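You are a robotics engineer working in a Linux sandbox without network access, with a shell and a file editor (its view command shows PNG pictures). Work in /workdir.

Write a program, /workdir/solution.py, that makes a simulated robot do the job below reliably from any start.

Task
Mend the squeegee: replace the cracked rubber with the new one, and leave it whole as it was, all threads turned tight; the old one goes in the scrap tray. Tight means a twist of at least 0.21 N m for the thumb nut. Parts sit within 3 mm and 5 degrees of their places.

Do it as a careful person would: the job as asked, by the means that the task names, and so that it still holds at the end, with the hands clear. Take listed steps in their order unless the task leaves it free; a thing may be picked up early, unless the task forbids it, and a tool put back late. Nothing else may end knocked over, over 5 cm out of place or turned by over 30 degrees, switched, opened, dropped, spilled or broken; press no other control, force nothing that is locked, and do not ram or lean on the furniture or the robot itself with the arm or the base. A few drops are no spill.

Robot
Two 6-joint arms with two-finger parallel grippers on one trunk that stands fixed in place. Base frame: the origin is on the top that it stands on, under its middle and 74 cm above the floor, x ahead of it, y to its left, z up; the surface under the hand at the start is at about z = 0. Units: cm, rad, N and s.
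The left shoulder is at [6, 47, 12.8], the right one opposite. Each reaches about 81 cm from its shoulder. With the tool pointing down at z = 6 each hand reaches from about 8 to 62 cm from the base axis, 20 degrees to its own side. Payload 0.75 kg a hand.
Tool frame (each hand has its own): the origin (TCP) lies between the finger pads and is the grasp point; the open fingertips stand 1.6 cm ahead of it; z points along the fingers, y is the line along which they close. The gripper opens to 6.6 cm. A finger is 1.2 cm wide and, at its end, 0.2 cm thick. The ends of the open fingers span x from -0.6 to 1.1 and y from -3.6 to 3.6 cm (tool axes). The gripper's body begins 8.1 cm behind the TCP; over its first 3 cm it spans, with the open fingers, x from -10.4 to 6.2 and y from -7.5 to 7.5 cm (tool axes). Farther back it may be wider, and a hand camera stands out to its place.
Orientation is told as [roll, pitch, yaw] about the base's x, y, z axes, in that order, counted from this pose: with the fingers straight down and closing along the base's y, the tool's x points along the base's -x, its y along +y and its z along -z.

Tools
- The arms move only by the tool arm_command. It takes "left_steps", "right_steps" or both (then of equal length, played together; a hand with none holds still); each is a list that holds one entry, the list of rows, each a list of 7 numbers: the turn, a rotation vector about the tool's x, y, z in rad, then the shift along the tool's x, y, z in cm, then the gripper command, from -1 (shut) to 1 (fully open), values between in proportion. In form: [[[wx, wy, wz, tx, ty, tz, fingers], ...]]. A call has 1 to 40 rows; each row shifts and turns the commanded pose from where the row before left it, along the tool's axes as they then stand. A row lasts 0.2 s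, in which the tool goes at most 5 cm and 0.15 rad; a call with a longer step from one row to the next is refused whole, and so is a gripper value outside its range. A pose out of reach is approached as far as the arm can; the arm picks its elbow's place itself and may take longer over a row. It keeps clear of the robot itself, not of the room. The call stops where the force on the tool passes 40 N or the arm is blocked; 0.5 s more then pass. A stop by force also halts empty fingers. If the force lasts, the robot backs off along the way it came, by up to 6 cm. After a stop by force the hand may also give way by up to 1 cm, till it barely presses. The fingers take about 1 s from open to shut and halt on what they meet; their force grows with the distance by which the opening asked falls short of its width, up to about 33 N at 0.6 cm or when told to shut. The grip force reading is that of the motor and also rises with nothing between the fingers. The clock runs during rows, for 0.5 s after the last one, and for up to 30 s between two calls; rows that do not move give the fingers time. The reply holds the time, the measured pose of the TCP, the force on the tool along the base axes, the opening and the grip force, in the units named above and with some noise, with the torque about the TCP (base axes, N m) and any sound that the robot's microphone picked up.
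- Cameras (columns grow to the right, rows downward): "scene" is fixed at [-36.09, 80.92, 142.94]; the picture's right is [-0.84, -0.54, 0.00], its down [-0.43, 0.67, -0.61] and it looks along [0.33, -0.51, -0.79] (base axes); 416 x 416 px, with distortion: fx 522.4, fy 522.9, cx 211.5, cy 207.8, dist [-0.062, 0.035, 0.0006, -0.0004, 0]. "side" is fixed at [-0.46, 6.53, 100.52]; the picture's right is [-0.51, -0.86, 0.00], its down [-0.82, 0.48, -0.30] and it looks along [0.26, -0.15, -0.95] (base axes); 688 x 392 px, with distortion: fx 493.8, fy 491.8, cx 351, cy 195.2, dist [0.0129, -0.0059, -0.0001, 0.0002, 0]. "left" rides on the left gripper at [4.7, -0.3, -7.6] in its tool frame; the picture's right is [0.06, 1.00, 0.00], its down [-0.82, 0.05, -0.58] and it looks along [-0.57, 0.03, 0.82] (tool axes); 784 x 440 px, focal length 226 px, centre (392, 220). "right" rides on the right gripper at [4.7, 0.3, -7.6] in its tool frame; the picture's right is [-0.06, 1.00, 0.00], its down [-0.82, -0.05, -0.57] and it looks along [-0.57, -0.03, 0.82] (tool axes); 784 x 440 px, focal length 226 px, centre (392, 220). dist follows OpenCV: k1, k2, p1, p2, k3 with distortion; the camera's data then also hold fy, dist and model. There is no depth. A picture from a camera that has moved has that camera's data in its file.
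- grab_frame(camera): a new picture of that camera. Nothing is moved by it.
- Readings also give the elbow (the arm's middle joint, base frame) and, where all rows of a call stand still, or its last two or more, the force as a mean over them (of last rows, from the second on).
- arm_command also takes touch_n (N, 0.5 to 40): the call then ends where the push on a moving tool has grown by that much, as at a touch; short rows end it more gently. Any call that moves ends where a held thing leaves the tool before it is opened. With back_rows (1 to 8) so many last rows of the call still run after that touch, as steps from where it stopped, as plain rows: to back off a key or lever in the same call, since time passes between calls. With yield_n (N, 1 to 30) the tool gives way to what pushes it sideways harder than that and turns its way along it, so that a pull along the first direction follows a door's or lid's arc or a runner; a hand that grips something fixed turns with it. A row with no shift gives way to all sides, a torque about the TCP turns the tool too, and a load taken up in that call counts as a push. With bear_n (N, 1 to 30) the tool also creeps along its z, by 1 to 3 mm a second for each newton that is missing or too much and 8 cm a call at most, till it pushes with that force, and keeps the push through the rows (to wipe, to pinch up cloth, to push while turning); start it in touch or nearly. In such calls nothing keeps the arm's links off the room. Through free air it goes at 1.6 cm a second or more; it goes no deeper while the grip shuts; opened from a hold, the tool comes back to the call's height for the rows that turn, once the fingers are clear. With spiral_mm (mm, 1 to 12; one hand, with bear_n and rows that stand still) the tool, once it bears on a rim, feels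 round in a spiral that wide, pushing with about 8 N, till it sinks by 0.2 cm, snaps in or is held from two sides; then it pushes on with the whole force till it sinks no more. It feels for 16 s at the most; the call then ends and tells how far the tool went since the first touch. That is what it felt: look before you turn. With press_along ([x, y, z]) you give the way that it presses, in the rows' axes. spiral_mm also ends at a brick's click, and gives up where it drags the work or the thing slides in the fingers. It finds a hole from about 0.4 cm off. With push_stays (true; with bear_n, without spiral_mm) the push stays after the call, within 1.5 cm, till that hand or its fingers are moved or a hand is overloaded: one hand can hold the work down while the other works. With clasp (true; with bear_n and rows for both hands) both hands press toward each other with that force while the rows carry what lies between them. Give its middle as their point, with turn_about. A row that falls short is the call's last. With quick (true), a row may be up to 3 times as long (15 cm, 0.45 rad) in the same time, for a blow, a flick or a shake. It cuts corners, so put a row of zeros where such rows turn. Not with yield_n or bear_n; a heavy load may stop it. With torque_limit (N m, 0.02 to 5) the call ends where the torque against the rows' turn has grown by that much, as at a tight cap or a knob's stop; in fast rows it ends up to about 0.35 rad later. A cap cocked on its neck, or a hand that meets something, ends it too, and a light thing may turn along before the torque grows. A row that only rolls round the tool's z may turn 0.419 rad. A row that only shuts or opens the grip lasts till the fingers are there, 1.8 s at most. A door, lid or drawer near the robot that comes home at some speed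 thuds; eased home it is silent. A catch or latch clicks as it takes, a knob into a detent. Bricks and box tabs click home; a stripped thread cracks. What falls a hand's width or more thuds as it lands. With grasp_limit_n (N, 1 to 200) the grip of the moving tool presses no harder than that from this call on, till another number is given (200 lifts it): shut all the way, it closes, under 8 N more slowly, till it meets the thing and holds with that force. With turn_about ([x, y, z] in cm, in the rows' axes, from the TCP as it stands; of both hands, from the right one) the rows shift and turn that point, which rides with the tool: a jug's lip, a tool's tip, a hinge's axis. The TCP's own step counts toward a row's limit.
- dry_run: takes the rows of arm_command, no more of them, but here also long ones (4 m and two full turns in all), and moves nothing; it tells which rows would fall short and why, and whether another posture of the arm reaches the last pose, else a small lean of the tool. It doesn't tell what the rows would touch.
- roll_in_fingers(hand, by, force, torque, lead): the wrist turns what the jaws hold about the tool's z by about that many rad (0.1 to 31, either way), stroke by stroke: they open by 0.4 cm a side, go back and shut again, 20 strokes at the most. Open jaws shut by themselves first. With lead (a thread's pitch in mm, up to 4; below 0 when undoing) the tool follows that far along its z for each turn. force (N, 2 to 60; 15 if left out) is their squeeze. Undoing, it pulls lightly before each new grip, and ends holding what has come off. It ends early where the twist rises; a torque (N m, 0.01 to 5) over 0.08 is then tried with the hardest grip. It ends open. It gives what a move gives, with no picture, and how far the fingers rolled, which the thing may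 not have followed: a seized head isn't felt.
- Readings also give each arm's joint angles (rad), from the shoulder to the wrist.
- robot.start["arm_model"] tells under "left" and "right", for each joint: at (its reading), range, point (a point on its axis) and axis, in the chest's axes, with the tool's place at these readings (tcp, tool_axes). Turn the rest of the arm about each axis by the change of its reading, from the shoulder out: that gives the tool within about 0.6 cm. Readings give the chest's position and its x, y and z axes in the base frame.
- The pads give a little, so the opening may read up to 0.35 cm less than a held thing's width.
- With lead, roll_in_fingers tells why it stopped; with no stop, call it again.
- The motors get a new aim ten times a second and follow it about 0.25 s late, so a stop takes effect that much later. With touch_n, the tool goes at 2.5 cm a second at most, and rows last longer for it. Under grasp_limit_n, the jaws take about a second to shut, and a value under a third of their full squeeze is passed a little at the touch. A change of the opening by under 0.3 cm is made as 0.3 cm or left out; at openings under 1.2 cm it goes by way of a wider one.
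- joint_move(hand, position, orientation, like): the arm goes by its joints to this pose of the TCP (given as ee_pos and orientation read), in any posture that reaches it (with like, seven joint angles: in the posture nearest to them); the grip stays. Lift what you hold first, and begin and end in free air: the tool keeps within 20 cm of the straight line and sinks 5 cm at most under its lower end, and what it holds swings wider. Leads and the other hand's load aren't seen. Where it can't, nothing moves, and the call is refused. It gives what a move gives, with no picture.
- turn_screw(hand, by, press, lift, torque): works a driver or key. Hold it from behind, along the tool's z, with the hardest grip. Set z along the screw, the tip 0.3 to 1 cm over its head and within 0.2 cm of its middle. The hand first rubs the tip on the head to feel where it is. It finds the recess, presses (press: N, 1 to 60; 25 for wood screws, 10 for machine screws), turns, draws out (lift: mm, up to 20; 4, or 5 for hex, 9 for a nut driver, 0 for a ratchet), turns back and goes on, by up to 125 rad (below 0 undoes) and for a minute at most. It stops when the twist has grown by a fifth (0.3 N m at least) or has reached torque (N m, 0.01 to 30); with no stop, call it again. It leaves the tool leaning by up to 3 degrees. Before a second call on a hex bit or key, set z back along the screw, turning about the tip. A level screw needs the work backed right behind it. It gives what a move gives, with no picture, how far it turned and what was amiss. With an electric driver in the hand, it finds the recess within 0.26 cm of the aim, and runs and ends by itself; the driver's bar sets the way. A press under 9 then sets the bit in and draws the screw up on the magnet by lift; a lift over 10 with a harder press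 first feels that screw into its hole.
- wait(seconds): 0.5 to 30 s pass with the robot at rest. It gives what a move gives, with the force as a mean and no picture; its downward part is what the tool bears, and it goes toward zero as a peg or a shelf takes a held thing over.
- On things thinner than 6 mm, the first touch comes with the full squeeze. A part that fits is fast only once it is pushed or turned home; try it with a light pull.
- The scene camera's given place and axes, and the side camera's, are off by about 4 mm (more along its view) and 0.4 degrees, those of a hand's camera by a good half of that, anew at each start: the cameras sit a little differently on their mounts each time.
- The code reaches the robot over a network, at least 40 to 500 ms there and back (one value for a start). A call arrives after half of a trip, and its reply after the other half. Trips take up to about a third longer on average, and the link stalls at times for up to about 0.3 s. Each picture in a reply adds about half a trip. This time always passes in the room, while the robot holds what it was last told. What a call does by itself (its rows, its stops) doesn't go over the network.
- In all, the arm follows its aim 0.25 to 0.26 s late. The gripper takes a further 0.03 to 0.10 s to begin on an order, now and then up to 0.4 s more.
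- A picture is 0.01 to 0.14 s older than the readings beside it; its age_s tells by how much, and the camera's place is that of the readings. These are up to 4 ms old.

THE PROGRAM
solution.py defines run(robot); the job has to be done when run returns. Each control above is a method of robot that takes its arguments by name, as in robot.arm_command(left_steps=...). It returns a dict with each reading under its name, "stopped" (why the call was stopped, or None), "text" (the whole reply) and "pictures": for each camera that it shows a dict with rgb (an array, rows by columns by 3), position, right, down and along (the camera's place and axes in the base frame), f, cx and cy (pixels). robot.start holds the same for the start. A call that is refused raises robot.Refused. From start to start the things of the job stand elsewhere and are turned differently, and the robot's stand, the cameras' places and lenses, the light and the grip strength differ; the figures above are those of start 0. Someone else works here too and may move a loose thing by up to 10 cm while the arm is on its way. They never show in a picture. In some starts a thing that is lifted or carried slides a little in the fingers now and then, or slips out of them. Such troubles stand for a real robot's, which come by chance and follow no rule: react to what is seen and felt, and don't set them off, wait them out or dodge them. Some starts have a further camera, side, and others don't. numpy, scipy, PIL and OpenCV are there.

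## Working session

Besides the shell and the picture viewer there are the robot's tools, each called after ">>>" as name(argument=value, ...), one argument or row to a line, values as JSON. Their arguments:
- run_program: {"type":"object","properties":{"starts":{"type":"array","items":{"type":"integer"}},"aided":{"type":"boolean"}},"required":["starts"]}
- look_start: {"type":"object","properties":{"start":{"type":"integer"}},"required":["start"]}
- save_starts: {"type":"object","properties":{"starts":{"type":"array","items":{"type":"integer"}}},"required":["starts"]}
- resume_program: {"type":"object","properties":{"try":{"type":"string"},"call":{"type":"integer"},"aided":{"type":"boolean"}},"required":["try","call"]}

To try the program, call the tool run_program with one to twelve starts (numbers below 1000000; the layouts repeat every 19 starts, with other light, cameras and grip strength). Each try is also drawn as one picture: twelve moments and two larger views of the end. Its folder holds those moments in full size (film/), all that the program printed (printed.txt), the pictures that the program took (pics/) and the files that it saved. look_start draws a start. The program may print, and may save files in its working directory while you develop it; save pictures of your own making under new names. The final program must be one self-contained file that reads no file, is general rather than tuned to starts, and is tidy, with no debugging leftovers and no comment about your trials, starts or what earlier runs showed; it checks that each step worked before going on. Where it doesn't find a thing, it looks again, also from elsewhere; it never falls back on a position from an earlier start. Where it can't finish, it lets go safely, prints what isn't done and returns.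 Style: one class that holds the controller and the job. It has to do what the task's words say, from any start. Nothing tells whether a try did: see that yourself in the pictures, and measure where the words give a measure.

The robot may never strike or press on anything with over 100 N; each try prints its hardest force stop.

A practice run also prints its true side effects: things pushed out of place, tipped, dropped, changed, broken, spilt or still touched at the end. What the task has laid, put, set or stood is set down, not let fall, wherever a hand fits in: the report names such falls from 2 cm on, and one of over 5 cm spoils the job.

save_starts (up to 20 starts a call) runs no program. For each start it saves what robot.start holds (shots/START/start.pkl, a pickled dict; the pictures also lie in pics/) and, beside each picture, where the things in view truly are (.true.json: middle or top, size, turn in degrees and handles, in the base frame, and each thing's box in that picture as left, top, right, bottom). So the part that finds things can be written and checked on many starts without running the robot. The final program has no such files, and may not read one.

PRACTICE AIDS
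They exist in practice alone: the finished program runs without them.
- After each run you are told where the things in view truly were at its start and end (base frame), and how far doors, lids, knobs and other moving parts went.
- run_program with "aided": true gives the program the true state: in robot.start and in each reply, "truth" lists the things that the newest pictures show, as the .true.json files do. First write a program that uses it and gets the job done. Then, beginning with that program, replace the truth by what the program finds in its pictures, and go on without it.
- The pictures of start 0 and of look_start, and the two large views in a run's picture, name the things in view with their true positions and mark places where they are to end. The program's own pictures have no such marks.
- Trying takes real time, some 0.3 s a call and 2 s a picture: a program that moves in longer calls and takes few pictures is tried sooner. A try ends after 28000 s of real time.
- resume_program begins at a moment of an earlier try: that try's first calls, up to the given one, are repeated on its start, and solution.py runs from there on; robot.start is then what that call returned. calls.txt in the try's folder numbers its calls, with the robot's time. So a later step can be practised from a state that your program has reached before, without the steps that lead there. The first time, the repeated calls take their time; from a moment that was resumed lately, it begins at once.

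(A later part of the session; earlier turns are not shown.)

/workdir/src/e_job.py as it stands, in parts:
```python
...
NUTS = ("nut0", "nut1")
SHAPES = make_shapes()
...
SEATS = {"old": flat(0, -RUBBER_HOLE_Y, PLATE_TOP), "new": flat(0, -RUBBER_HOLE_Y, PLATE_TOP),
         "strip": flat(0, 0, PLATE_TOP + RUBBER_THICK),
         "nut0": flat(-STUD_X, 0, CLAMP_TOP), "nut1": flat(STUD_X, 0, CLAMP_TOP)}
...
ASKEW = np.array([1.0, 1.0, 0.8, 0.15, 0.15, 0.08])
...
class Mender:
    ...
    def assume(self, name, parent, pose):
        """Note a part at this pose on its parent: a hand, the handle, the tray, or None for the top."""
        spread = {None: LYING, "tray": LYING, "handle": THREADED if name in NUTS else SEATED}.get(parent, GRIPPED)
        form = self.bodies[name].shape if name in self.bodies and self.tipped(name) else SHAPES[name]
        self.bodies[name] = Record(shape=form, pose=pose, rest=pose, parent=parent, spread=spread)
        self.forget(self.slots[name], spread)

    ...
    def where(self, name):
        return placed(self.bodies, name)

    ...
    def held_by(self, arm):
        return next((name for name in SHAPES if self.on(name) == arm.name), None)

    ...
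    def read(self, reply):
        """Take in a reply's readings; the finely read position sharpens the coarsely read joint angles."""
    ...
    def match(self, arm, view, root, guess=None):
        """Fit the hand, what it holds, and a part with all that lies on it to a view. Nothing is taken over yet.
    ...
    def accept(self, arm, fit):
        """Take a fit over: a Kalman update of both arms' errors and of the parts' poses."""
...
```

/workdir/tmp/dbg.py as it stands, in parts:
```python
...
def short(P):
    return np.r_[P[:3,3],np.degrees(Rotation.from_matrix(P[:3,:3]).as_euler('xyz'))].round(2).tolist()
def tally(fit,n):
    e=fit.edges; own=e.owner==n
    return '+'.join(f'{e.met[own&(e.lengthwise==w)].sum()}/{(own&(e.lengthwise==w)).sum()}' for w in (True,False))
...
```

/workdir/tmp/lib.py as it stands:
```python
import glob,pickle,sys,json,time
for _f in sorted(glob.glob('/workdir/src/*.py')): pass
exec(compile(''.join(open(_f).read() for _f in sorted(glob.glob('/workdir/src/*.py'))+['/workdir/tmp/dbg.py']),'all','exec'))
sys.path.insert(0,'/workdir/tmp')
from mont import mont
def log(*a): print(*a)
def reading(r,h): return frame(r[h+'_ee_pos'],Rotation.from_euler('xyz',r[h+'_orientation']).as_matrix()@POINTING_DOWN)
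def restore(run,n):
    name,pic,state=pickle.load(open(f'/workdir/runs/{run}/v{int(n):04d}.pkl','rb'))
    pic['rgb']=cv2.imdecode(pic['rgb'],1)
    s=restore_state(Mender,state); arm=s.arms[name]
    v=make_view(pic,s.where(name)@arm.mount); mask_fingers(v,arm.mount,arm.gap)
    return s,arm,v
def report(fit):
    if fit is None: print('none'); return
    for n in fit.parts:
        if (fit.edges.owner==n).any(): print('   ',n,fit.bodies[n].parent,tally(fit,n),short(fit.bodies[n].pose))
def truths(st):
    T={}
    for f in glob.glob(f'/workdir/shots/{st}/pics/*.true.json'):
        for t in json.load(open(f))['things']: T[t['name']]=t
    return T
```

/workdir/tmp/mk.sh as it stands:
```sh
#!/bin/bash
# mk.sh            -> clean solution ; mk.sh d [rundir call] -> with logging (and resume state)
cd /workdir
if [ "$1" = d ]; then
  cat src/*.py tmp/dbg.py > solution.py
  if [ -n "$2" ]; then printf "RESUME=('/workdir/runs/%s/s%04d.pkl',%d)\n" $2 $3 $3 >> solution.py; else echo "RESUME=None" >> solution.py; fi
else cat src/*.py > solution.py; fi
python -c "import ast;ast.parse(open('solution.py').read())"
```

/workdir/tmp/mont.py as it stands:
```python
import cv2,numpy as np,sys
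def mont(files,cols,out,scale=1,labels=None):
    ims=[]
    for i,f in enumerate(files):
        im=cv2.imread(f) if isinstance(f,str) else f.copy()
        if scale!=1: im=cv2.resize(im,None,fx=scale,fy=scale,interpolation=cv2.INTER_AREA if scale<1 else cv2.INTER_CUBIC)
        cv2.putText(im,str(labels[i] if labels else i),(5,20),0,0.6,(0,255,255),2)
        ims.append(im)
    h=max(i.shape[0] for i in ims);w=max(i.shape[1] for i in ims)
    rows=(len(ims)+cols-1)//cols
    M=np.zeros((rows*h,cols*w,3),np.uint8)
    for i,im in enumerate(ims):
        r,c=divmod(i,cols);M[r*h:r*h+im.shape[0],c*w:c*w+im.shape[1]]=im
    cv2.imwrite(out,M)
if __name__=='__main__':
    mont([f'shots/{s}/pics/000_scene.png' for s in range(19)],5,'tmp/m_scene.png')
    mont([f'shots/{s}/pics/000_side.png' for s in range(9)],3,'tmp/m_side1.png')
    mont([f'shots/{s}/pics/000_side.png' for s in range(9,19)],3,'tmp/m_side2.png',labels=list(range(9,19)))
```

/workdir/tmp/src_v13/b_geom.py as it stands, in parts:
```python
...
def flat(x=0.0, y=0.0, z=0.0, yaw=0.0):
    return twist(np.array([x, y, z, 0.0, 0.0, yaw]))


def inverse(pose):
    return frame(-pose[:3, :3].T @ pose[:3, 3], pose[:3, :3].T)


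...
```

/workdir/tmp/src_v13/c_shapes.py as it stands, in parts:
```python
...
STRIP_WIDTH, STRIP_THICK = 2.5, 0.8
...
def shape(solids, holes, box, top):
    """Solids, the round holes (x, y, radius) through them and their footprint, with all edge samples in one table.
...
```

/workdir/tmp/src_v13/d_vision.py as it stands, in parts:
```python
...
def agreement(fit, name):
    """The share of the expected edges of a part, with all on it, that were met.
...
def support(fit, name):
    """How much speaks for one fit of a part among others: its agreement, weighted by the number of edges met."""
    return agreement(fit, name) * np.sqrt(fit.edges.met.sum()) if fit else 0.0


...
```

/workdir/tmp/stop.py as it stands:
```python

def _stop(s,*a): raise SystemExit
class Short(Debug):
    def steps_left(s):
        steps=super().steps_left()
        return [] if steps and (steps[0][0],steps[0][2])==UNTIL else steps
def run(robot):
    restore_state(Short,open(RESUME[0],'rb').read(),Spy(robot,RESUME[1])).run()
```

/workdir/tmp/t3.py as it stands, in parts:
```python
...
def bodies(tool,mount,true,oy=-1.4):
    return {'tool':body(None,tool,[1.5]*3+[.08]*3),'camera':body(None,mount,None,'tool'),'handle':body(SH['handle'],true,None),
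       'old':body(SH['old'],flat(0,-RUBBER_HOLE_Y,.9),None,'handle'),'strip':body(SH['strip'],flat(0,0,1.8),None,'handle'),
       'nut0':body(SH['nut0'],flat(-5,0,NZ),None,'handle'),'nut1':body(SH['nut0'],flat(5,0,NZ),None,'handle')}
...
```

```bash
cd /workdir && grep -nE "^(== (find|turn_over|unscrew|take_off|deliver|screw_down|recover|inspect|lose|push_clear)|!!)" runs/059_start221/log.txt | cut -c1-130; cat runs/059_start221/printed.txt
```

```text
7:== find tray @4
19:== find new @9
34:== find handle @15
51:== unscrew nut0 @20
248:== unscrew nut1 @109
418:== take_off strip @190
419:== push_clear strip @190
466:!! TROUBLE in set_down the right arm was stopped (stopped in row 6 (right hand): the held thing left the tool; the commanded p
467:== recover @205
468:== lose strip @205
470:== find strip @206
486:== take_off strip @212
487:== push_clear strip @212
518:!! TROUBLE in take_off the fingers missed the clamp strip
519:== recover @223
523:== take_off strip @225
524:== push_clear strip @225
544:!! TROUBLE in approach the clamp strip doesn't show where it should be
545:== recover @231
548:== take_off strip @232
549:== push_clear strip @232
584:!! TROUBLE in take_off the fingers missed the clamp strip
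585:== recover @245
589:== take_off old @247
590:== push_clear old @247
650:== lose old @271
651:!! TROUBLE in set_down the cracked rubber doesn't lie where it was put
652:== recover @271
653:== find old @271
666:== take_off strip @274
667:== push_clear strip @274
680:!! TROUBLE in approach the clamp strip isn't where it was
681:== recover @277
682:== find strip @277
718:== take_off strip @288
719:== push_clear strip @288
731:!! TROUBLE in push_clear the clamp strip has been moved
732:== recover @291
733:== take_off strip @291
734:== push_clear strip @291
819:== deliver old @325
820:== push_clear old @325
888:== deliver old @348
889:== push_clear old @348
959:== deliver new @374
960:== push_clear new @374
1076:== deliver strip @417
1077:== push_clear strip @417
1183:== deliver nut0 @452
1184:== push_clear nut0 @452
1332:== screw_down nut0 @501
1481:== deliver nut1 @580
1482:== push_clear nut1 @580
1589:== screw_down nut1 @611
1782:== screw_down nut0 @716
1834:== screw_down nut1 @735
1888:== inspect handle @755
1931:== inspect tray @762
Trouble: the right arm was stopped (stopped in row 6 (right hand): the held thing left the tool; the commanded pose is now the measured one).
Trouble: the fingers missed the clamp strip.
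Trouble: the clamp strip doesn't show where it should be.
Trouble: the fingers missed the clamp strip.
Trouble: the cracked rubber doesn't lie where it was put.
Trouble: the clamp strip isn't where it was.
Trouble: the clamp strip has been moved.
The squeegee is mended.
```

```bash
cd /workdir && sed -n '470,485p;500,518p;589,665p' runs/059_start221/log.txt | cut -c1-170 | grep -v "^     to" ; cat tmp/raw.py; python tmp/raw.py 059_start221 212 231 249 271 274 277
```

```text
== find strip @206
#207 t=355.6 r 3  pos [33.37, -18.17, 8.87] q6 -0.127 F [0.4, 1.0, -0.6] Tz 0.0 gap 6.6 0.1   
#208 t=359.5 r 16  pos [32.01, -17.43, 12.98] q6 1.477 F [-2.5, -2.2, -2.5] Tz 0.02 gap 6.6 0.1   
== sight right strip @208
#209 grab right
   fit strip  {'strip': '60/113+15/56'} tool [ 0.05  0.07 -0.    0.   -0.   -0.  ]
   -> False
#210 t=362.6 r 3  pos [32.02, -17.42, 13.0] q6 1.477 F [0.9, 1.5, 0.1] Tz 0.03 gap 6.6 0.1   
#211 t=366.3 r 15  pos [32.16, -19.19, 13.09] q6 0.044 F [3.2, 2.0, -0.3] Tz 0.05 gap 6.6 0.1   
== sight right strip @211
#212 grab right
   fit strip  {'strip': '51/120+15/56'} tool [ 0.02  0.01  0.11 -0.    0.   -0.  ]
       strip~-74 None [33.65, -20.68, 0.88, 0.37, -0.03, -124.82]
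   -> True
   -> True
#216 t=375.3 r 6  pos [34.69, -18.16, 9.18] q6 -0.337 F [-4.8, -2.8, -2.3] Tz -0.04 gap 2.59 0.0   
#217 t=377.2 r 6  pos [34.92, -18.03, 7.61] q6 -0.349 F [6.8, 6.7, 1.8] Tz 0.08 gap 2.59 0.1   
#218 grab right
   fit strip  {'strip': '78/123+1/2'} tool [-0.    0.   -0.01 -0.    0.    0.  ]
       strip~-74 None [33.52, -20.48, 0.88, -11.61, -0.04, -124.85]
#219 t=379.7 r 7  pos [34.82, -18.13, 4.37] q6 -0.379 F [-3.6, -3.7, 4.9] Tz -0.01 gap 2.62 0.7   
#220 grab right
   fit strip  {'strip': '62/137+1/5'} tool [ 0.01 -0.    0.02 -0.   -0.    0.  ]
       strip~-74 None [33.49, -20.46, 0.88, -11.89, -0.04, -124.83]
#221 t=381.8 r 5  pos [34.82, -18.1, 4.38] q6 -0.38 F [-0.8, -2.2, 5.5] Tz 0.14 gap 2.61 0.6   
#222 t=383.5 r 5  pos [34.87, -18.09, 4.35] q6 -0.38 F [-0.2, -2.3, 8.5] Tz 0.18 gap 2.64 1.3   
#223 t=385.2 r 3  pos [35.03, -17.98, 4.66] q6 -0.375 F [-1.1, -1.1, 9.5] Tz 0.04 gap 0.0 23.4   
!! TROUBLE in take_off the fingers missed the clamp strip
== take_off old @247
== push_clear old @247
== plan old .. @247
   -> right 0.95 cost 0.1 0.0 True
== approach right old 0.950185903792423 .. @247
#248 t=426.6 r 3  pos [33.96, -21.35, 8.59] q6 -0.216 F [2.3, 1.7, -0.4] Tz -0.03 gap 6.6 0.2   
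#249 t=428.5 r 6  pos [33.76, -20.6, 13.13] q6 -0.194 F [0.8, 1.1, 2.7] Tz 0.01 gap 6.6 0.2   
== sight right handle @249
#250 grab right
   fit handle  {'handle': '56/57+33/77', 'old': '7/9+20/59'} tool [-0.02  0.09 -0.08 -0.   -0.   -0.  ]
   fit handle guess0 {'handle': '56/57+33/77', 'old': '7/9+20/59'} tool [ 0.03  0.09 -0.08 -0.   -0.   -0.  ]
   fit handle guess0 {'handle': '25/55+6/75', 'old': '0/12+39/67'} tool [ 0.07 -0.16  0.15 -0.    0.    0.  ]
       handle None [34.01, -18.04, 0.0, -0.0, -0.02, -125.7]
       old handle [-0.02, -1.42, 0.9, 0.02, -0.05, -0.08]
   -> True
#251 t=431.4 r 6  pos [31.94, -17.74, 8.16] q6 -0.093 F [2.3, 0.9, -1.8] Tz -0.04 gap 6.6 0.1   
#252 t=433.3 r 6  pos [31.81, -17.41, 5.96] q6 -0.084 F [-4.3, -3.4, -4.1] Tz -0.05 gap 6.6 0.0   
#253 t=435.1 r 5  pos [32.16, -17.27, 6.44] q6 -0.087 F [4.7, 5.9, -0.5] Tz 0.01 gap 6.6 0.1   
#254 grab right
   fit handle  {'handle': '28/28+20/65', 'old': '48/52+18/45'} tool [ 0.01 -0.    0.01 -0.   -0.    0.  ]
       handle None [33.98, -17.95, 0.0, 0.0, -0.02, -125.69]
       old handle [-0.01, -1.38, 0.9, 0.02, -0.06, -0.21]
#255 t=437.6 r 7  pos [32.04, -17.34, 2.97] q6 -0.089 F [4.3, 5.0, -0.8] Tz -0.02 gap 6.6 0.0   
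#256 grab right
   fit handle  {'handle': '22/22+25/67', 'old': '42/48+19/42'} tool [ 0.02  0.    0.01 -0.   -0.    0.  ]
       handle None [33.99, -17.9, 0.0, 0.0, -0.02, -125.66]
       old handle [-0.01, -1.31, 0.9, 0.03, -0.07, -0.18]
#257 t=440.0 r 3  pos [32.02, -17.37, 2.96] q6 -0.089 F [6.0, 6.9, 0.2] Tz 0.03 gap 5.21 31.7   
#258 t=442.9 r 11  pos [31.75, -17.59, 7.19] q6 -0.087 F [2.2, 1.9, -1.9] Tz -0.01 gap 5.21 32.4   
#259 grab right
   fit right  {'old': '0/42+29/57'} tool [ 0.  0.  0. -0.  0. -0.]
#260 grab right
   fit handle  {'handle': '30/30+5/7', 'old': '23/42+25/57'} tool [-0.01  0.   -0.01 -0.   -0.    0.  ]
   fit handle guess0 {'handle': '0/18+12/60', 'old': '21/40+21/43'} tool [-0.04  0.    0.   -0.   -0.   -0.  ]
== free_spot right old () @260
#261 grab scene
#262 grab side
   -> [15.0, -14.0, 0.0, 0.0, 0.0, -125.96]
== set_down right old .. @262
#263 t=447.0 r 6  pos [31.82, -17.74, 8.75] q6 -0.091 F [4.7, 4.6, -0.9] Tz 0.02 gap 5.21 32.1   
#264 t=449.6 r 9  pos [14.13, -14.96, 8.7] q6 0.391 F [1.9, 6.6, -2.1] Tz 0.01 gap 5.21 32.0   
#265 grab right
   fit right  {'old': '0/42+30/57'} tool [0. 0. 0. 0. 0. 0.]
#266 t=452.3 r 8  pos [14.36, -15.13, 3.08] q6 0.386 F [-1.7, -4.6, -4.9] Tz -0.07 gap 5.21 32.3   
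#267 t=454.4 r 7  pos [14.46, -15.04, 2.11] q6 0.377 F [-0.7, -2.7, -0.8] Tz -0.02 gap 5.21 31.8   
#268 t=455.6 r 2  pos [14.51, -15.04, 2.12] q6 0.384 F [-1.2, -1.3, -2.2] Tz -0.05 gap 5.21 32.1   
#269 t=457.1 r 3  pos [14.54, -15.06, 2.13] q6 0.377 F [-0.6, 2.4, -2.7] Tz 0.0 gap 6.4 0.0   
#270 t=459.6 r 9  pos [14.38, -15.03, 9.07] q6 0.365 F [0.8, 3.3, 0.1] Tz -0.05 gap 6.4 0.0   
#271 grab right
   fit old  {'old': '0/53+26/58'} tool [-0.02  0.04 -0.03 -0.   -0.   -0.  ]
== lose old @271
!! TROUBLE in set_down the cracked rubber doesn't lie where it was put
== recover @271
== find old @271
#272 t=461.3 r 3  pos [14.38, -15.04, 9.07] q6 0.365 F [1.3, 2.1, 0.9] Tz 0.01 gap 6.4 0.2   
#273 t=465.3 r 16  pos [13.32, -14.36, 13.17] q6 1.969 F [-0.1, -3.4, -2.4] Tz 0.01 gap 6.4 0.0   
== sight right old @273
#274 grab right
   fit old  {'old': '60/105+39/80'} tool [-0.02 -0.01  0.06  0.   -0.   -0.  ]
   fit old guess0 {'old': '60/73+20/82'} tool [-0.09 -0.06  0.07  0.   -0.   -0.  ]
   fit old guess0 {'old': '0/16+33/82'} tool [ 0.01 -0.01 -0.04 -0.    0.   -0.  ]
   fit old guess0 {'old': '0/43+51/74'} tool [ 0.03  0.02  0.   -0.    0.    0.  ]
   fit old guess0 {'old': '60/60+30/81'} tool [ 0.03  0.05 -0.01 -0.    0.    0.  ]
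       old None [15.26, -14.29, 0.0, -0.0, -0.01, -125.85]
   -> True
exec(open('/workdir/tmp/lib.py').read())
ims=[]
for p in sys.argv[2:]:
    run=sys.argv[1]
    if '/' in p: run,p=p.split('/')
    name,pic,state=pickle.load(open(f'/workdir/runs/{run}/v{int(p):04d}.pkl','rb'))
    ims.append(cv2.imdecode(pic['rgb'],1)[...,::-1].copy())
mont(ims,2 if len(ims)>1 else 1,'/workdir/tmp/m1.png',1,labels=sys.argv[2:])Traceback (most recent call last):
  File "/workdir/tmp/raw.py", line 6, in <module>
    name,pic,state=pickle.load(open(f'/workdir/runs/{run}/v{int(p):04d}.pkl','rb'))
                               ~~~~^^^^^^^^^^^^^^^^^^^^^^^^^^^^^^^^^^^^^^^^^^^^^^^
FileNotFoundError: [Errno 2] No such file or directory: '/workdir/runs/059_start221/v0249.pkl'
```

View /workdir/tmp/m1.png

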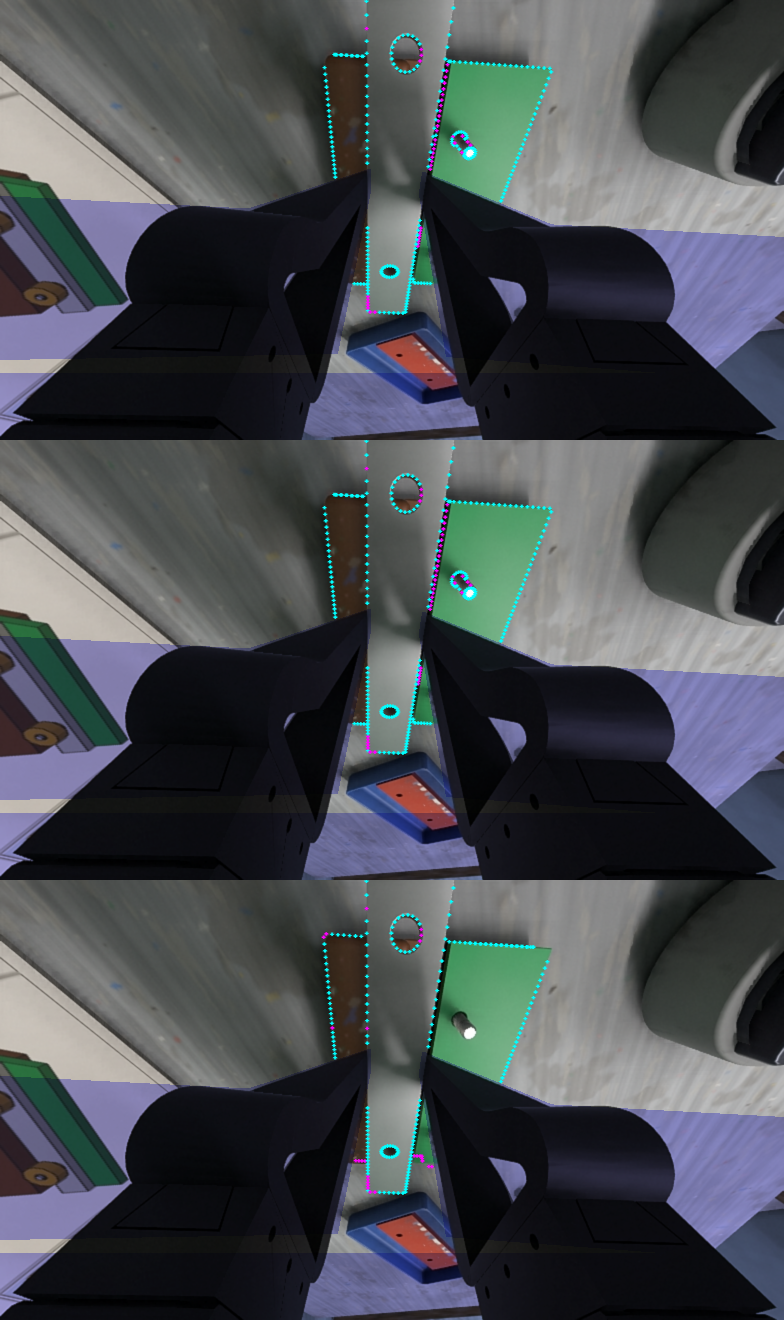

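```bash
cd /workdir && python tmp/raw.py 059_start221 209 212 220 231 250 259 271 274; sed -n '666,818p' runs/059_start221/log.txt | cut -c1-150 | grep -vE "^     to|guess" | head -90
```

```text
== take_off strip @274
== push_clear strip @274
== plan strip .. @274
   -> right 0.96 cost 6.4 0.0 True
== plan strip .. @274
   -> right 0.96 cost 6.4 0.0 True
== approach right strip 0.9604410846390947 .. @274
#275 t=469.0 r 3  pos [13.3, -14.34, 13.21] q6 1.969 F [-0.4, 0.5, -0.7] Tz 0.01 gap 2.5 0.1   
#276 t=474.0 r 20  pos [31.35, -21.43, 13.29] q6 -0.176 F [-2.8, -0.8, -2.1] Tz 0.0 gap 2.5 0.1   
== sight right strip @276
#277 grab right
   fit strip  {'strip': '9/120+0/0'} tool [ 0.   -0.21 -0.01  0.   -0.    0.  ]
   -> False
!! TROUBLE in approach the clamp strip isn't where it was
== recover @277
== find strip @277
#278 t=477.7 r 3  pos [31.36, -21.43, 13.3] q6 -0.176 F [3.3, 1.0, 0.5] Tz 0.06 gap 6.57 0.1   
#279 t=481.7 r 16  pos [31.13, -19.47, 13.18] q6 1.438 F [-2.7, -2.3, -3.4] Tz -0.06 gap 6.57 0.1   
== sight right strip @279
#280 grab right
   fit strip  {'strip': '15/180+5/39'} tool [ 0.03 -0.03  0.02  0.    0.    0.  ]
   -> False
#281 t=484.6 r 3  pos [31.14, -19.46, 13.22] q6 1.438 F [0.0, -0.1, -2.2] Tz -0.02 gap 6.57 0.1   
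#282 t=488.4 r 15  pos [31.31, -21.25, 13.14] q6 0.007 F [4.3, 4.7, 1.6] Tz 0.02 gap 6.57 0.1   
== sight right strip @282
#283 grab right
   fit strip  {'strip': '19/180+0/2'} tool [-0.   -0.01  0.    0.   -0.    0.  ]
   -> False
#284 grab scene
#285 grab side
#286 t=492.4 r 3  pos [31.28, -21.27, 13.12] q6 0.007 F [3.6, 3.7, 0.7] Tz 0.01 gap 6.57 0.1   
#287 t=497.4 r 21  pos [13.36, -14.61, 13.11] q6 2.299 F [-1.0, 0.2, -0.8] Tz -0.07 gap 6.57 0.0   
== sight right strip @287
#288 grab right
   fit strip  {'strip': '56/157+1/1'} tool [ 0.01  0.01 -0.01 -0.    0.   -0.  ]
       strip~39 None [16.49, -15.2, 0.27, 0.1, 0.06, -125.84]
   -> True
== take_off strip @288
== push_clear strip @288
== plan strip .. @288
   -> right 0.95 cost 30.2 0.0 True
#289 t=500.6 r 3  pos [13.37, -14.6, 13.13] q6 2.299 F [-0.2, 2.0, -1.0] Tz -0.06 gap 6.57 0.0   
#290 t=505.1 r 19  pos [14.82, -17.25, 13.14] q6 0.333 F [-0.1, 4.8, 0.2] Tz -0.02 gap 6.57 0.1   
== sight right strip @290
#291 grab right
   fit strip  {'strip': '119/240+13/48'} tool [0.07 0.01 0.12 0.01 0.   0.  ]
       strip None [16.37, -15.19, 0.0, 0.0, -0.0, -125.85]
   -> True
!! TROUBLE in push_clear the clamp strip has been moved
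== recover @291
== take_off strip @291
== push_clear strip @291
== plan strip .. @291
   -> right 0.95 cost 30.0 0.0 True
#292 t=507.0 r 3  pos [14.83, -17.25, 13.15] q6 0.333 F [0.1, 1.0, 0.0] Tz -0.01 gap 6.57 0.0   
#293 t=508.7 r 5  pos [14.59, -17.25, 13.94] q6 0.342 F [-0.6, -0.7, -2.5] Tz -0.04 gap 6.57 0.1   
== sight right strip @293
#294 grab right
   fit strip  {'strip': '119/120+52/56'} tool [ 0.07 -0.03  0.25  0.    0.   -0.  ]
       strip None [16.37, -15.29, 0.0, 0.0, -0.01, -125.79]
   -> True
#295 t=511.3 r 3  pos [14.68, -17.32, 13.96] q6 0.342 F [0.4, 0.2, -0.1] Tz 0.0 gap 0.0 23.2   
#296 t=513.6 r 8  pos [22.0, -6.93, 9.79] q6 0.251 F [-0.6, -3.4, -1.4] Tz 0.04 gap 0.0 23.5   
#297 t=515.7 r 7  pos [21.92, -7.0, 6.27] q6 0.255 F [-0.5, -1.3, -0.5] Tz -0.02 gap 0.0 23.5   
#298 t=518.2 r 9  pos [22.16, -6.77, 2.99] q6 0.258 F [0.5, 1.7, -1.4] Tz 0.08 gap 0.0 23.5   
#299 t=521.9 r 15  pos [18.28, -12.55, 2.96] q6 0.293 F [-0.4, -3.9, -2.5] Tz -0.03 gap 0.0 23.1   
#300 t=524.5 r 9  pos [18.09, -12.72, 9.69] q6 0.291 F [-1.3, -1.4, -3.2] Tz 0.01 gap 0.0 23.4   
#301 t=526.8 r 3  pos [18.14, -12.75, 9.73] q6 0.293 F [0.1, 0.5, -1.4] Tz 0.02 gap 6.6 0.1   
#302 t=528.9 r 7  pos [11.65, -21.17, 14.0] q6 0.407 F [-0.3, 1.1, -2.4] Tz -0.06 gap 6.6 0.2   
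== sight right strip @302
#303 grab right
   fit strip  {'strip': '115/115+48/48'} tool [ 0.06 -0.06  0.14  0.   -0.   -0.  ]
       strip None [12.8, -19.8, 0.0, 0.0, -0.02, -127.23]
   -> True
== plan strip .. @303
   -> right 0.92 cost 6.1 0.0 True
== approach right strip 0.9209486786737267 .. @303
#304 t=531.1 r 3  pos [11.66, -21.2, 14.02] q6 0.407 F [-0.6, 0.1, -1.7] Tz -0.03 gap 3.6 0.0   
#305 t=532.9 r 5  pos [11.12, -21.87, 14.04] q6 0.44 F [-0.6, -2.8, -1.7] Tz -0.02 gap 3.6 0.0   
== sight right strip @305
#306 grab right
   fit strip  {'strip': '120/120+54/54'} tool [ 0.02 -0.03  0.09  0.   -0.   -0.  ]
       strip None [12.8, -19.85, 0.0, 0.0, -0.04, -127.17]
   -> True
#307 t=535.2 r 6  pos [8.41, -25.35, 9.69] q6 0.517 F [-0.9, 1.9, -1.2] Tz -0.05 gap 3.6 0.1   
#308 t=537.3 r 7  pos [8.54, -25.25, 6.31] q6 0.529 F [0.5, -4.6, -0.1] Tz -0.06 gap 3.6 0.0   
#309 grab right
   fit strip  {'strip': '120/120+56/56'} tool [ 0.04 -0.05  0.15 -0.   -0.    0.  ]
       strip None [12.81, -19.87, 0.01, 0.01, -0.07, -127.09]
#310 t=539.9 r 7  pos [8.65, -25.2, 2.78] q6 0.513 F [0.6, -0.6, -1.9] Tz -0.07 gap 3.6 0.0   
```

View /workdir/tmp/m1.png

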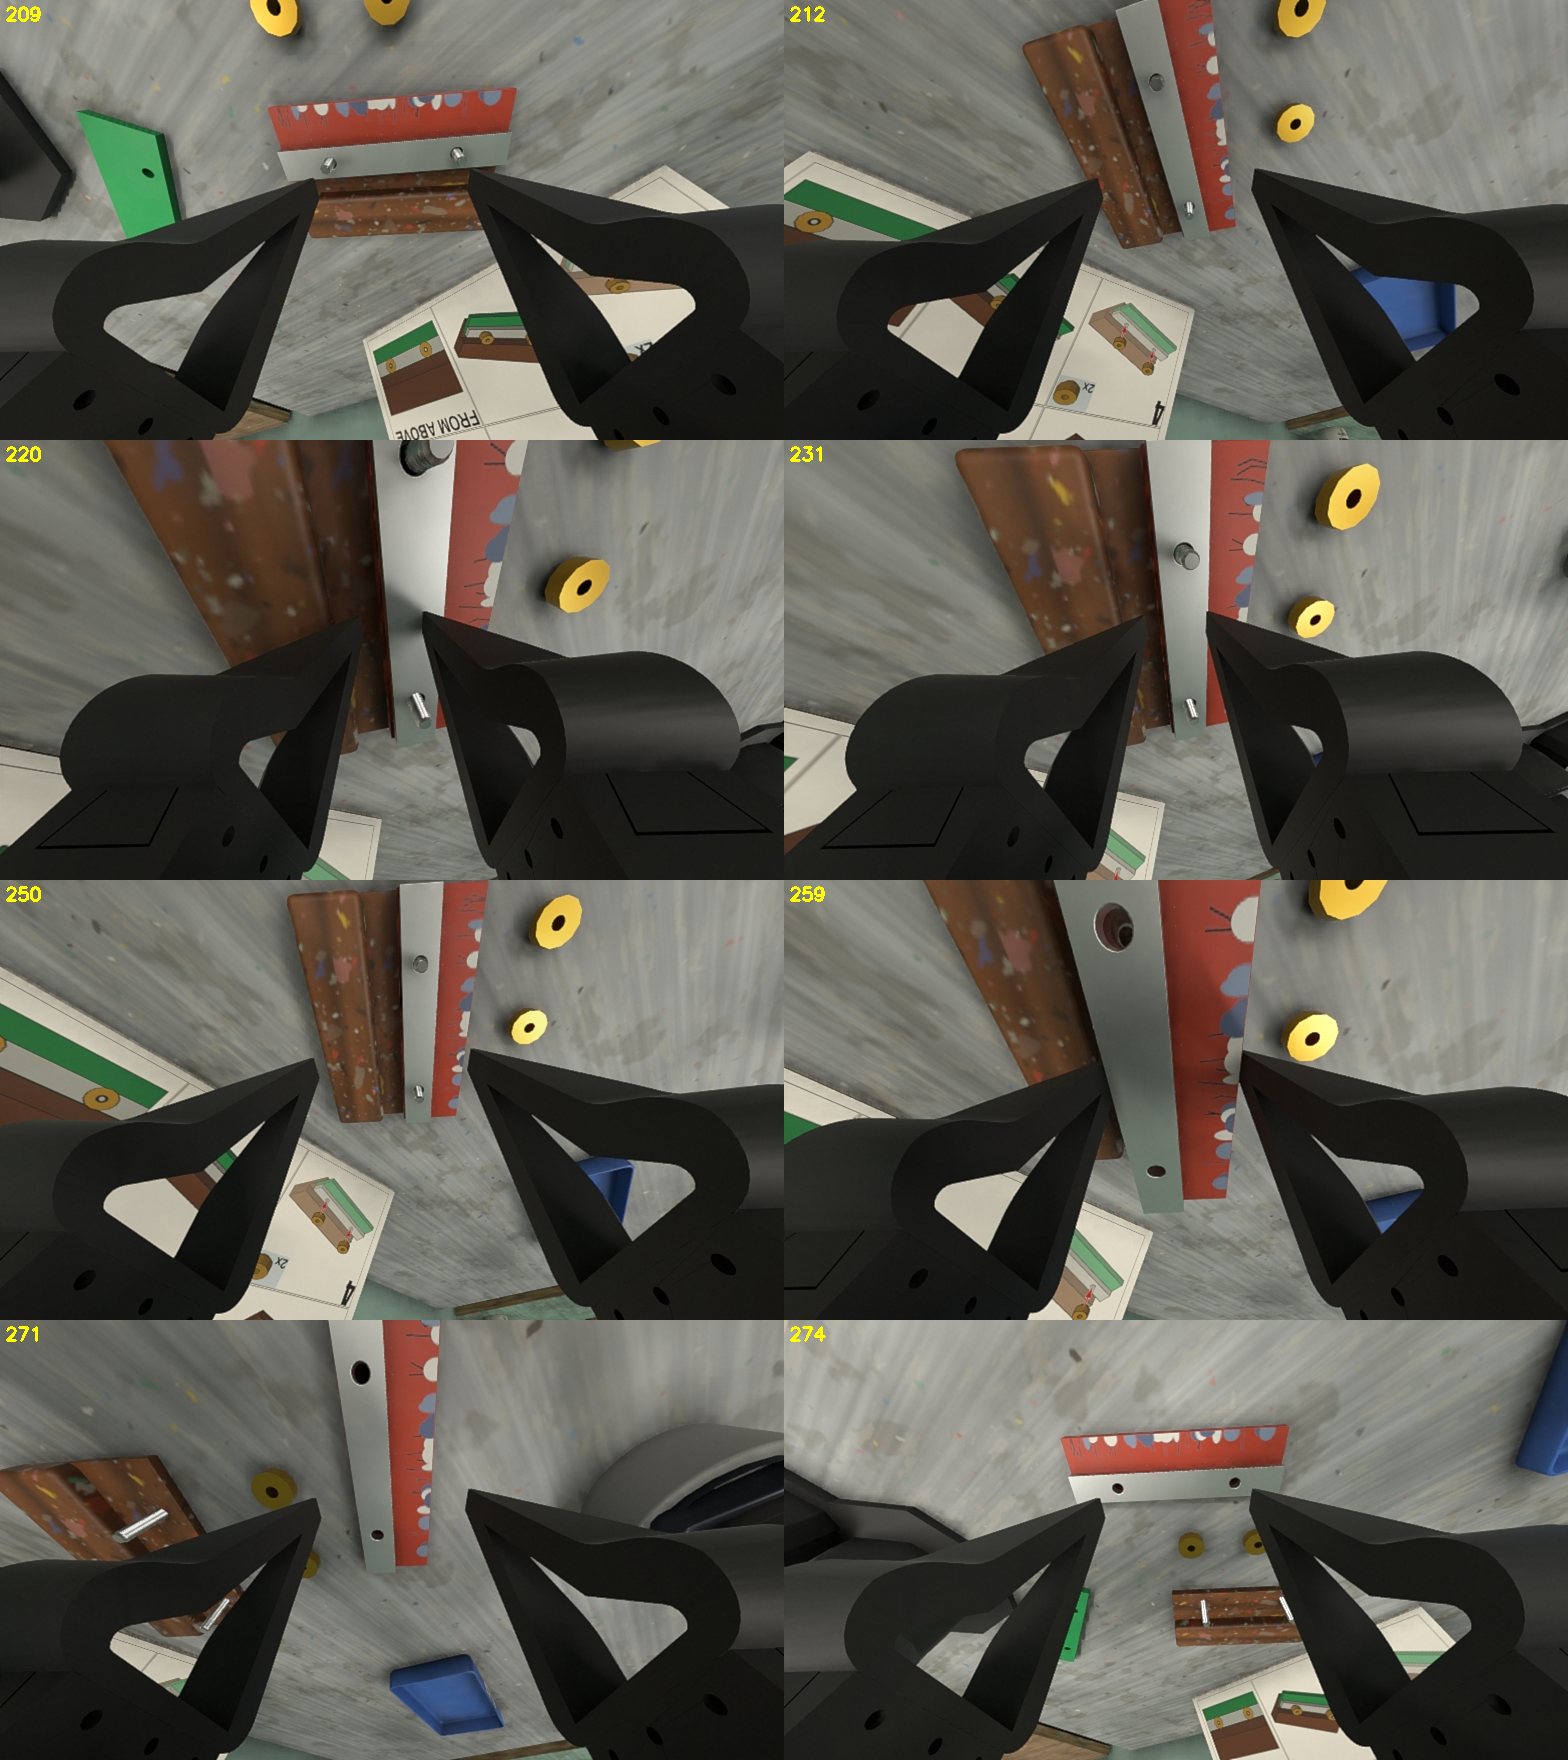

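```bash
cd /workdir && for f in runs/0[3-5]*/log.txt; do grep -B2 "^== lose" $f | grep -E "TROUBLE|lose" | paste - - 2>/dev/null | sed "s|^|${f:5:12} |" ; done | sed -E 's/the (left|right) arm was stopped.*(==)/slip \2/' | awk '{print}' | grep -E "strip" | cut -c1-130 | head -50; cat tmp/mkdrop.sh; cat tmp/drop.py 2>/dev/null | head -50
```

```text
031_start120 !! TROUBLE in peek slip == lose strip @306
031_start123 !! TROUBLE in take_off slip == lose strip @228
031_start127 !! TROUBLE in deliver slip == lose strip @285
034_start120 == lose strip @338	
035_start132 == lose new @350	== lose strip @453
035_start132 == lose strip @477	== lose strip @579
035_start132 == lose strip @598	
035_start134 == lose strip @419	== lose strip @437
035_start134 == lose strip @464	== lose strip @486
035_start136 == lose new @402	== lose strip @477
035_start136 == lose strip @501	== lose strip @518
035_start137 == lose new @307	== lose strip @372
035_start137 == lose strip @391	== lose strip @416
035_start138 == lose new @357	== lose strip @415
035_start138 == lose strip @463	== lose strip @510
035_start139 == lose strip @585	== lose strip @602
035_start139 == lose strip @623	== lose nut0 @675
037_start144 !! TROUBLE in deliver slip == lose strip @337
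037_start144 !! TROUBLE in deliver slip == lose strip @352
039_start136 == lose strip @560	
044_start132 == lose strip @503	
045_start200 == lose new @391	== lose strip @443
045_start200 == lose strip @482	== lose strip @501
045_start201 == lose strip @402	== lose strip @429
045_start201 == lose strip @447	!! TROUBLE in take_off the right arm was stopped (stopped in row 9 (right hand): the held thing le
045_start201 == lose strip @464	== lose strip @485
045_start201 !! TROUBLE in peek slip == lose strip @507
045_start201 == lose strip @535	
045_start202 == lose strip @374	== lose strip @396
045_start202 == lose strip @418	!! TROUBLE in peek the right arm was stopped (stopped in row 7 (right hand): the held thing left t
045_start202 == lose strip @438	== lose nut0 @494
045_start203 == lose strip @343	
045_start205 == lose strip @442	
045_start206 == lose new @312	== lose strip @419
045_start206 == lose strip @440	== lose strip @458
045_start207 == lose strip @396	== lose strip @429
045_start207 == lose strip @448	== lose nut0 @501
047_start200 == lose strip @531	
048_start205 == lose strip @473	
049_start201 !! TROUBLE in slip_on slip == lose strip @512
051_start203 == lose strip @382	
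052_start208 == lose new @318	== lose strip @370
052_start208 == lose strip @389	== lose nut0 @441
052_start209 == lose strip @297	== lose strip @319
052_start210 == lose new @316	== lose strip @376
052_start210 == lose strip @402	== lose nut0 @459
052_start211 == lose strip @401	== lose strip @420
052_start211 == lose strip @488	== lose nut0 @557
052_start212 == lose strip @344	
052_start213 == lose strip @352	== lose strip @371
#!/bin/bash
cd /workdir; tmp/mk.sh d $2 $3; cat tmp/drop2.py >> solution.py; echo "SEED,DROPS=0,dict($1)" >> solution.py
sed -i 's/print(f"Trouble: {trouble}.")/pass/' solution.py

class Dropper(Debug):
    def run(s):
        rng=np.random.default_rng(SEED)
        nut=NUT
        for trial in range(TRIALS):
            log('=== TRIAL',trial)
            try:
                way,_=s.plan(nut,[])
                s.take(way.arm,nut,way.tool); arm=way.arm
                spot=s.tipping_spot(arm)
                s.travel(arm,s.tool_for(nut,raised(spot,7)))
                lean=rng.uniform(-.8,.7)
                s.move(arm,s.tool_for(nut,raised(spot,rng.uniform(2.5,6)))@twist(np.array([0,0,0,0,lean,0])))
                s.open_for(arm,nut); s.lose(nut); s.rise(arm)
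            except Trouble as t:
                log('!! harness',t); s.attempt(s.recover)
            for _ in range(8):
                steps=[x for x in s.steps_left() if x[0] in ('find','turn over','pick up')]
                if not steps: break
                if not s.attempt(*steps[0][1:]): s.attempt(s.recover)
            log('=== END',trial,[(t['name'],t.get('tilt')) for t in s.robot.truth or [] if 'thumb' in t['name']])
def run(robot):
    restore_state(Dropper,open(RESUME[0],'rb').read(),Spy(robot,RESUME[1])).run()
```

```bash
cd /workdir && cat > tmp/seat.py <<'EOF'
exec(open('/workdir/tmp/lib.py').read())
for p in sys.argv[1:]:
    run,n=p.split('/')
    s,arm,v=restore(run,n)
    name='strip'
    f=s.match(arm,v,name,(SHAPES[name],s.where('handle')@SEATS[name],ASKEW))
    print(p,'alone',tally(f,name),round(agreement(f,name),2),round(support(f,name),1),short(inverse(s.where('handle'))@f.bodies[name].pose))
    s.bodies[name].shape=SHAPES[name]; s.assume(name,'handle',SEATS[name])
    f=s.match(arm,v,'handle')
    print('    on handle',{k:tally(f,k) for k in f.parts},round(agreement(f,name),2),round(agreement(f,'handle'),2))
EOF
python tmp/seat.py 059_start221/{209,212,231,277,280,283}
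```

```text
059_start221/209 alone 104/106+34/56 0.61 7.1 [0.07, 0.11, 1.94, 1.09, 0.28, 1.05]
    on handle {'handle': '52/55+13/34', 'old': '16/16+25/25', 'strip': '107/107+25/42'} 0.89 0.62
059_start221/212 alone 114/119+30/52 0.58 6.9 [0.01, 0.12, 1.96, 2.31, 0.91, 1.02]
    on handle {'handle': '45/45+60/77', 'old': '0/0+9/9', 'strip': '115/119+19/39'} 0.85 0.7
059_start221/231 alone 103/108+26/48 0.54 6.2 [0.0, -0.19, 1.7, -3.18, 0.33, 0.36]
    on handle {'handle': '27/27+30/53', 'old': '10/10+11/11', 'strip': '101/107+23/37'} 0.86 0.63
059_start221/277 alone 4/107+16/56 0.04 0.2 [-0.2, -0.56, 1.48, 0.51, 1.7, -3.09]
    on handle {'handle': '79/80+49/66', 'strip': '1/120+13/42'} 0.09 0.4
059_start221/280 alone 5/120+14/56 0.04 0.2 [0.4, -0.25, 2.11, 2.23, 0.65, -0.72]
    on handle {'handle': '108/108+46/57', 'strip': '1/120+11/42'} 0.07 0.48
059_start221/283 alone 5/120+15/56 0.04 0.2 [0.47, -0.53, 2.85, 0.19, -2.65, -2.89]
    on handle {'handle': '106/108+65/77', 'strip': '0/120+14/42'} 0.09 0.46
```

```bash
cd /workdir && cat > tmp/seat2.py <<'EOF'
exec(open('/workdir/tmp/lib.py').read())
import re,ast
PLAIN=shape(SHAPES['strip'].solids,[],SHAPES['strip'].box,STRIP_THICK)
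R={}
for f in sorted(sum([glob.glob(f'/workdir/runs/{p}*/log.txt') for p in sys.argv[1:]],[])):
    run=f.split('/')[3]
    if run in('059_start218','059_start221'): continue
    L=open(f).read().split('\n')
    for i,l in enumerate(L):
        m=re.match(r'== sight (\w+) handle @(\d+)',l)
        if not m: continue
        k=re.match(r'   fit handle  (\{.*\})',L[i+2])
        if not k: continue
        parts=set(ast.literal_eval(k[1]))
        if len(parts) not in (2,3) or parts&set(NUTS): continue
        s,arm,v=restore(run,int(m[2])+1)
        if s.held_by(arm): continue
        fit=s.match(arm,v,'handle')
        if agreement(fit,'handle')<.35: continue
        s.accept(arm,fit)
        there='strip' in parts
        s.assume('strip',None,np.eye(4))
        row=[]
        for form in (SHAPES['strip'],PLAIN):
            fs=[s.match(arm,v,'strip',(form,s.where('handle')@flat(0,0,z),ASKEW)) for z in (1.8,3.0,4.32)]
            b=max(fs,key=lambda f:support(f,'strip'))
            row+=[agreement(b,'strip'),support(b,'strip'),b.bodies['strip'].pose[2,3]]
        s.assume('strip','handle',SEATS['strip']); fit=s.match(arm,v,'handle'); row.append(agreement(fit,'strip'))
        R.setdefault(there,[]).append(row)
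for k,v in R.items():
    print(k,len(v)); print(np.percentile(v,[0,10,50,90,100],axis=0).round(2))
EOF
time OMP_NUM_THREADS=1 python tmp/seat2.py 057 058 059
```

```text
True 35
[[ 0.54  5.73  1.77  0.5   5.24  1.77  0.71]
 [ 0.66  7.84  1.78  0.88  9.36  1.8   0.86]
 [ 0.81  9.92  1.85  1.   10.63  1.9   0.98]
 [ 0.88 10.86  1.97  1.   11.16  2.15  0.99]
 [ 0.89 11.14  3.69  1.   11.27  3.71  1.  ]]
False 33
[[0.02 0.13 1.18 0.05 0.16 0.67 0.07]
 [0.03 0.14 1.48 0.06 0.17 1.67 0.18]
 [0.05 0.26 3.15 0.07 0.23 3.2  0.38]
 [0.09 0.52 4.36 0.09 0.36 4.36 0.43]
 [0.27 2.   4.86 0.3  1.78 4.57 0.49]]
real	0m31.495s
user	0m23.749s
sys	0m0.284s
```

```bash
cd /workdir && cat tmp/drop2.py; cat tmp/until.sh
```

```text
class Dropper(Debug):
    def drop(s,arm,name):
        s.left=getattr(s,'left',None) or dict(DROPS)
        if not hasattr(s,'rng'): s.rng=np.random.default_rng(int(abs(s.robot.start['left_ee_pos'][0]*1000+s.robot.start['right_ee_pos'][1]*77))+SEED)
        if s.left.get(name,0)<=0: return
        s.left[name]-=1; r=s.rng
        goal=s.goals(name)[s.easiest_goal(arm,name)]
        spread=(3,3.5) if name in NUTS else (6,5.5)
        at=raised(goal,r.uniform(5.3,7.3)-goal[2,3])@flat(r.uniform(-1,1)*spread[0],r.uniform(-1,1)*spread[1],0,r.normal()*.2)
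        end=s.near(arm,s.tool_for(name,at)); a=r.uniform(0,6.28)
        start=s.near(arm,frame((3*np.cos(a),3*np.sin(a),0))@end)
        s.travel(arm,start); s.reach(arm,start,.5)
        log('=== DROP',name,s.robot.n,short(inverse(goal)@at))
        arm.grip=float(np.clip(2*(arm.gap+1.5)/FULL_GAP-1,-1,1))
        s.move(arm,end,1.5,touching=True)
        s.set_gap(arm,1.1); s.lose(name)
        raise Trouble('harness drop')
    def slip_on(s,arm,name): s.drop(arm,name); super().slip_on(arm,name)
    def lay_in_tray(s,arm,name): s.drop(arm,name); super().lay_in_tray(arm,name)
def run(robot):
    if RESUME: restore_state(Dropper,open(RESUME[0],'rb').read(),Spy(robot,RESUME[1])).run()
    else: Dropper(Spy(robot)).run()
#!/bin/bash
# until.sh run call words part
cd /workdir; tmp/mk.sh d $1 $2; cat tmp/stop.py >> solution.py; echo "UNTIL=('$3','$4')" >> solution.py
```

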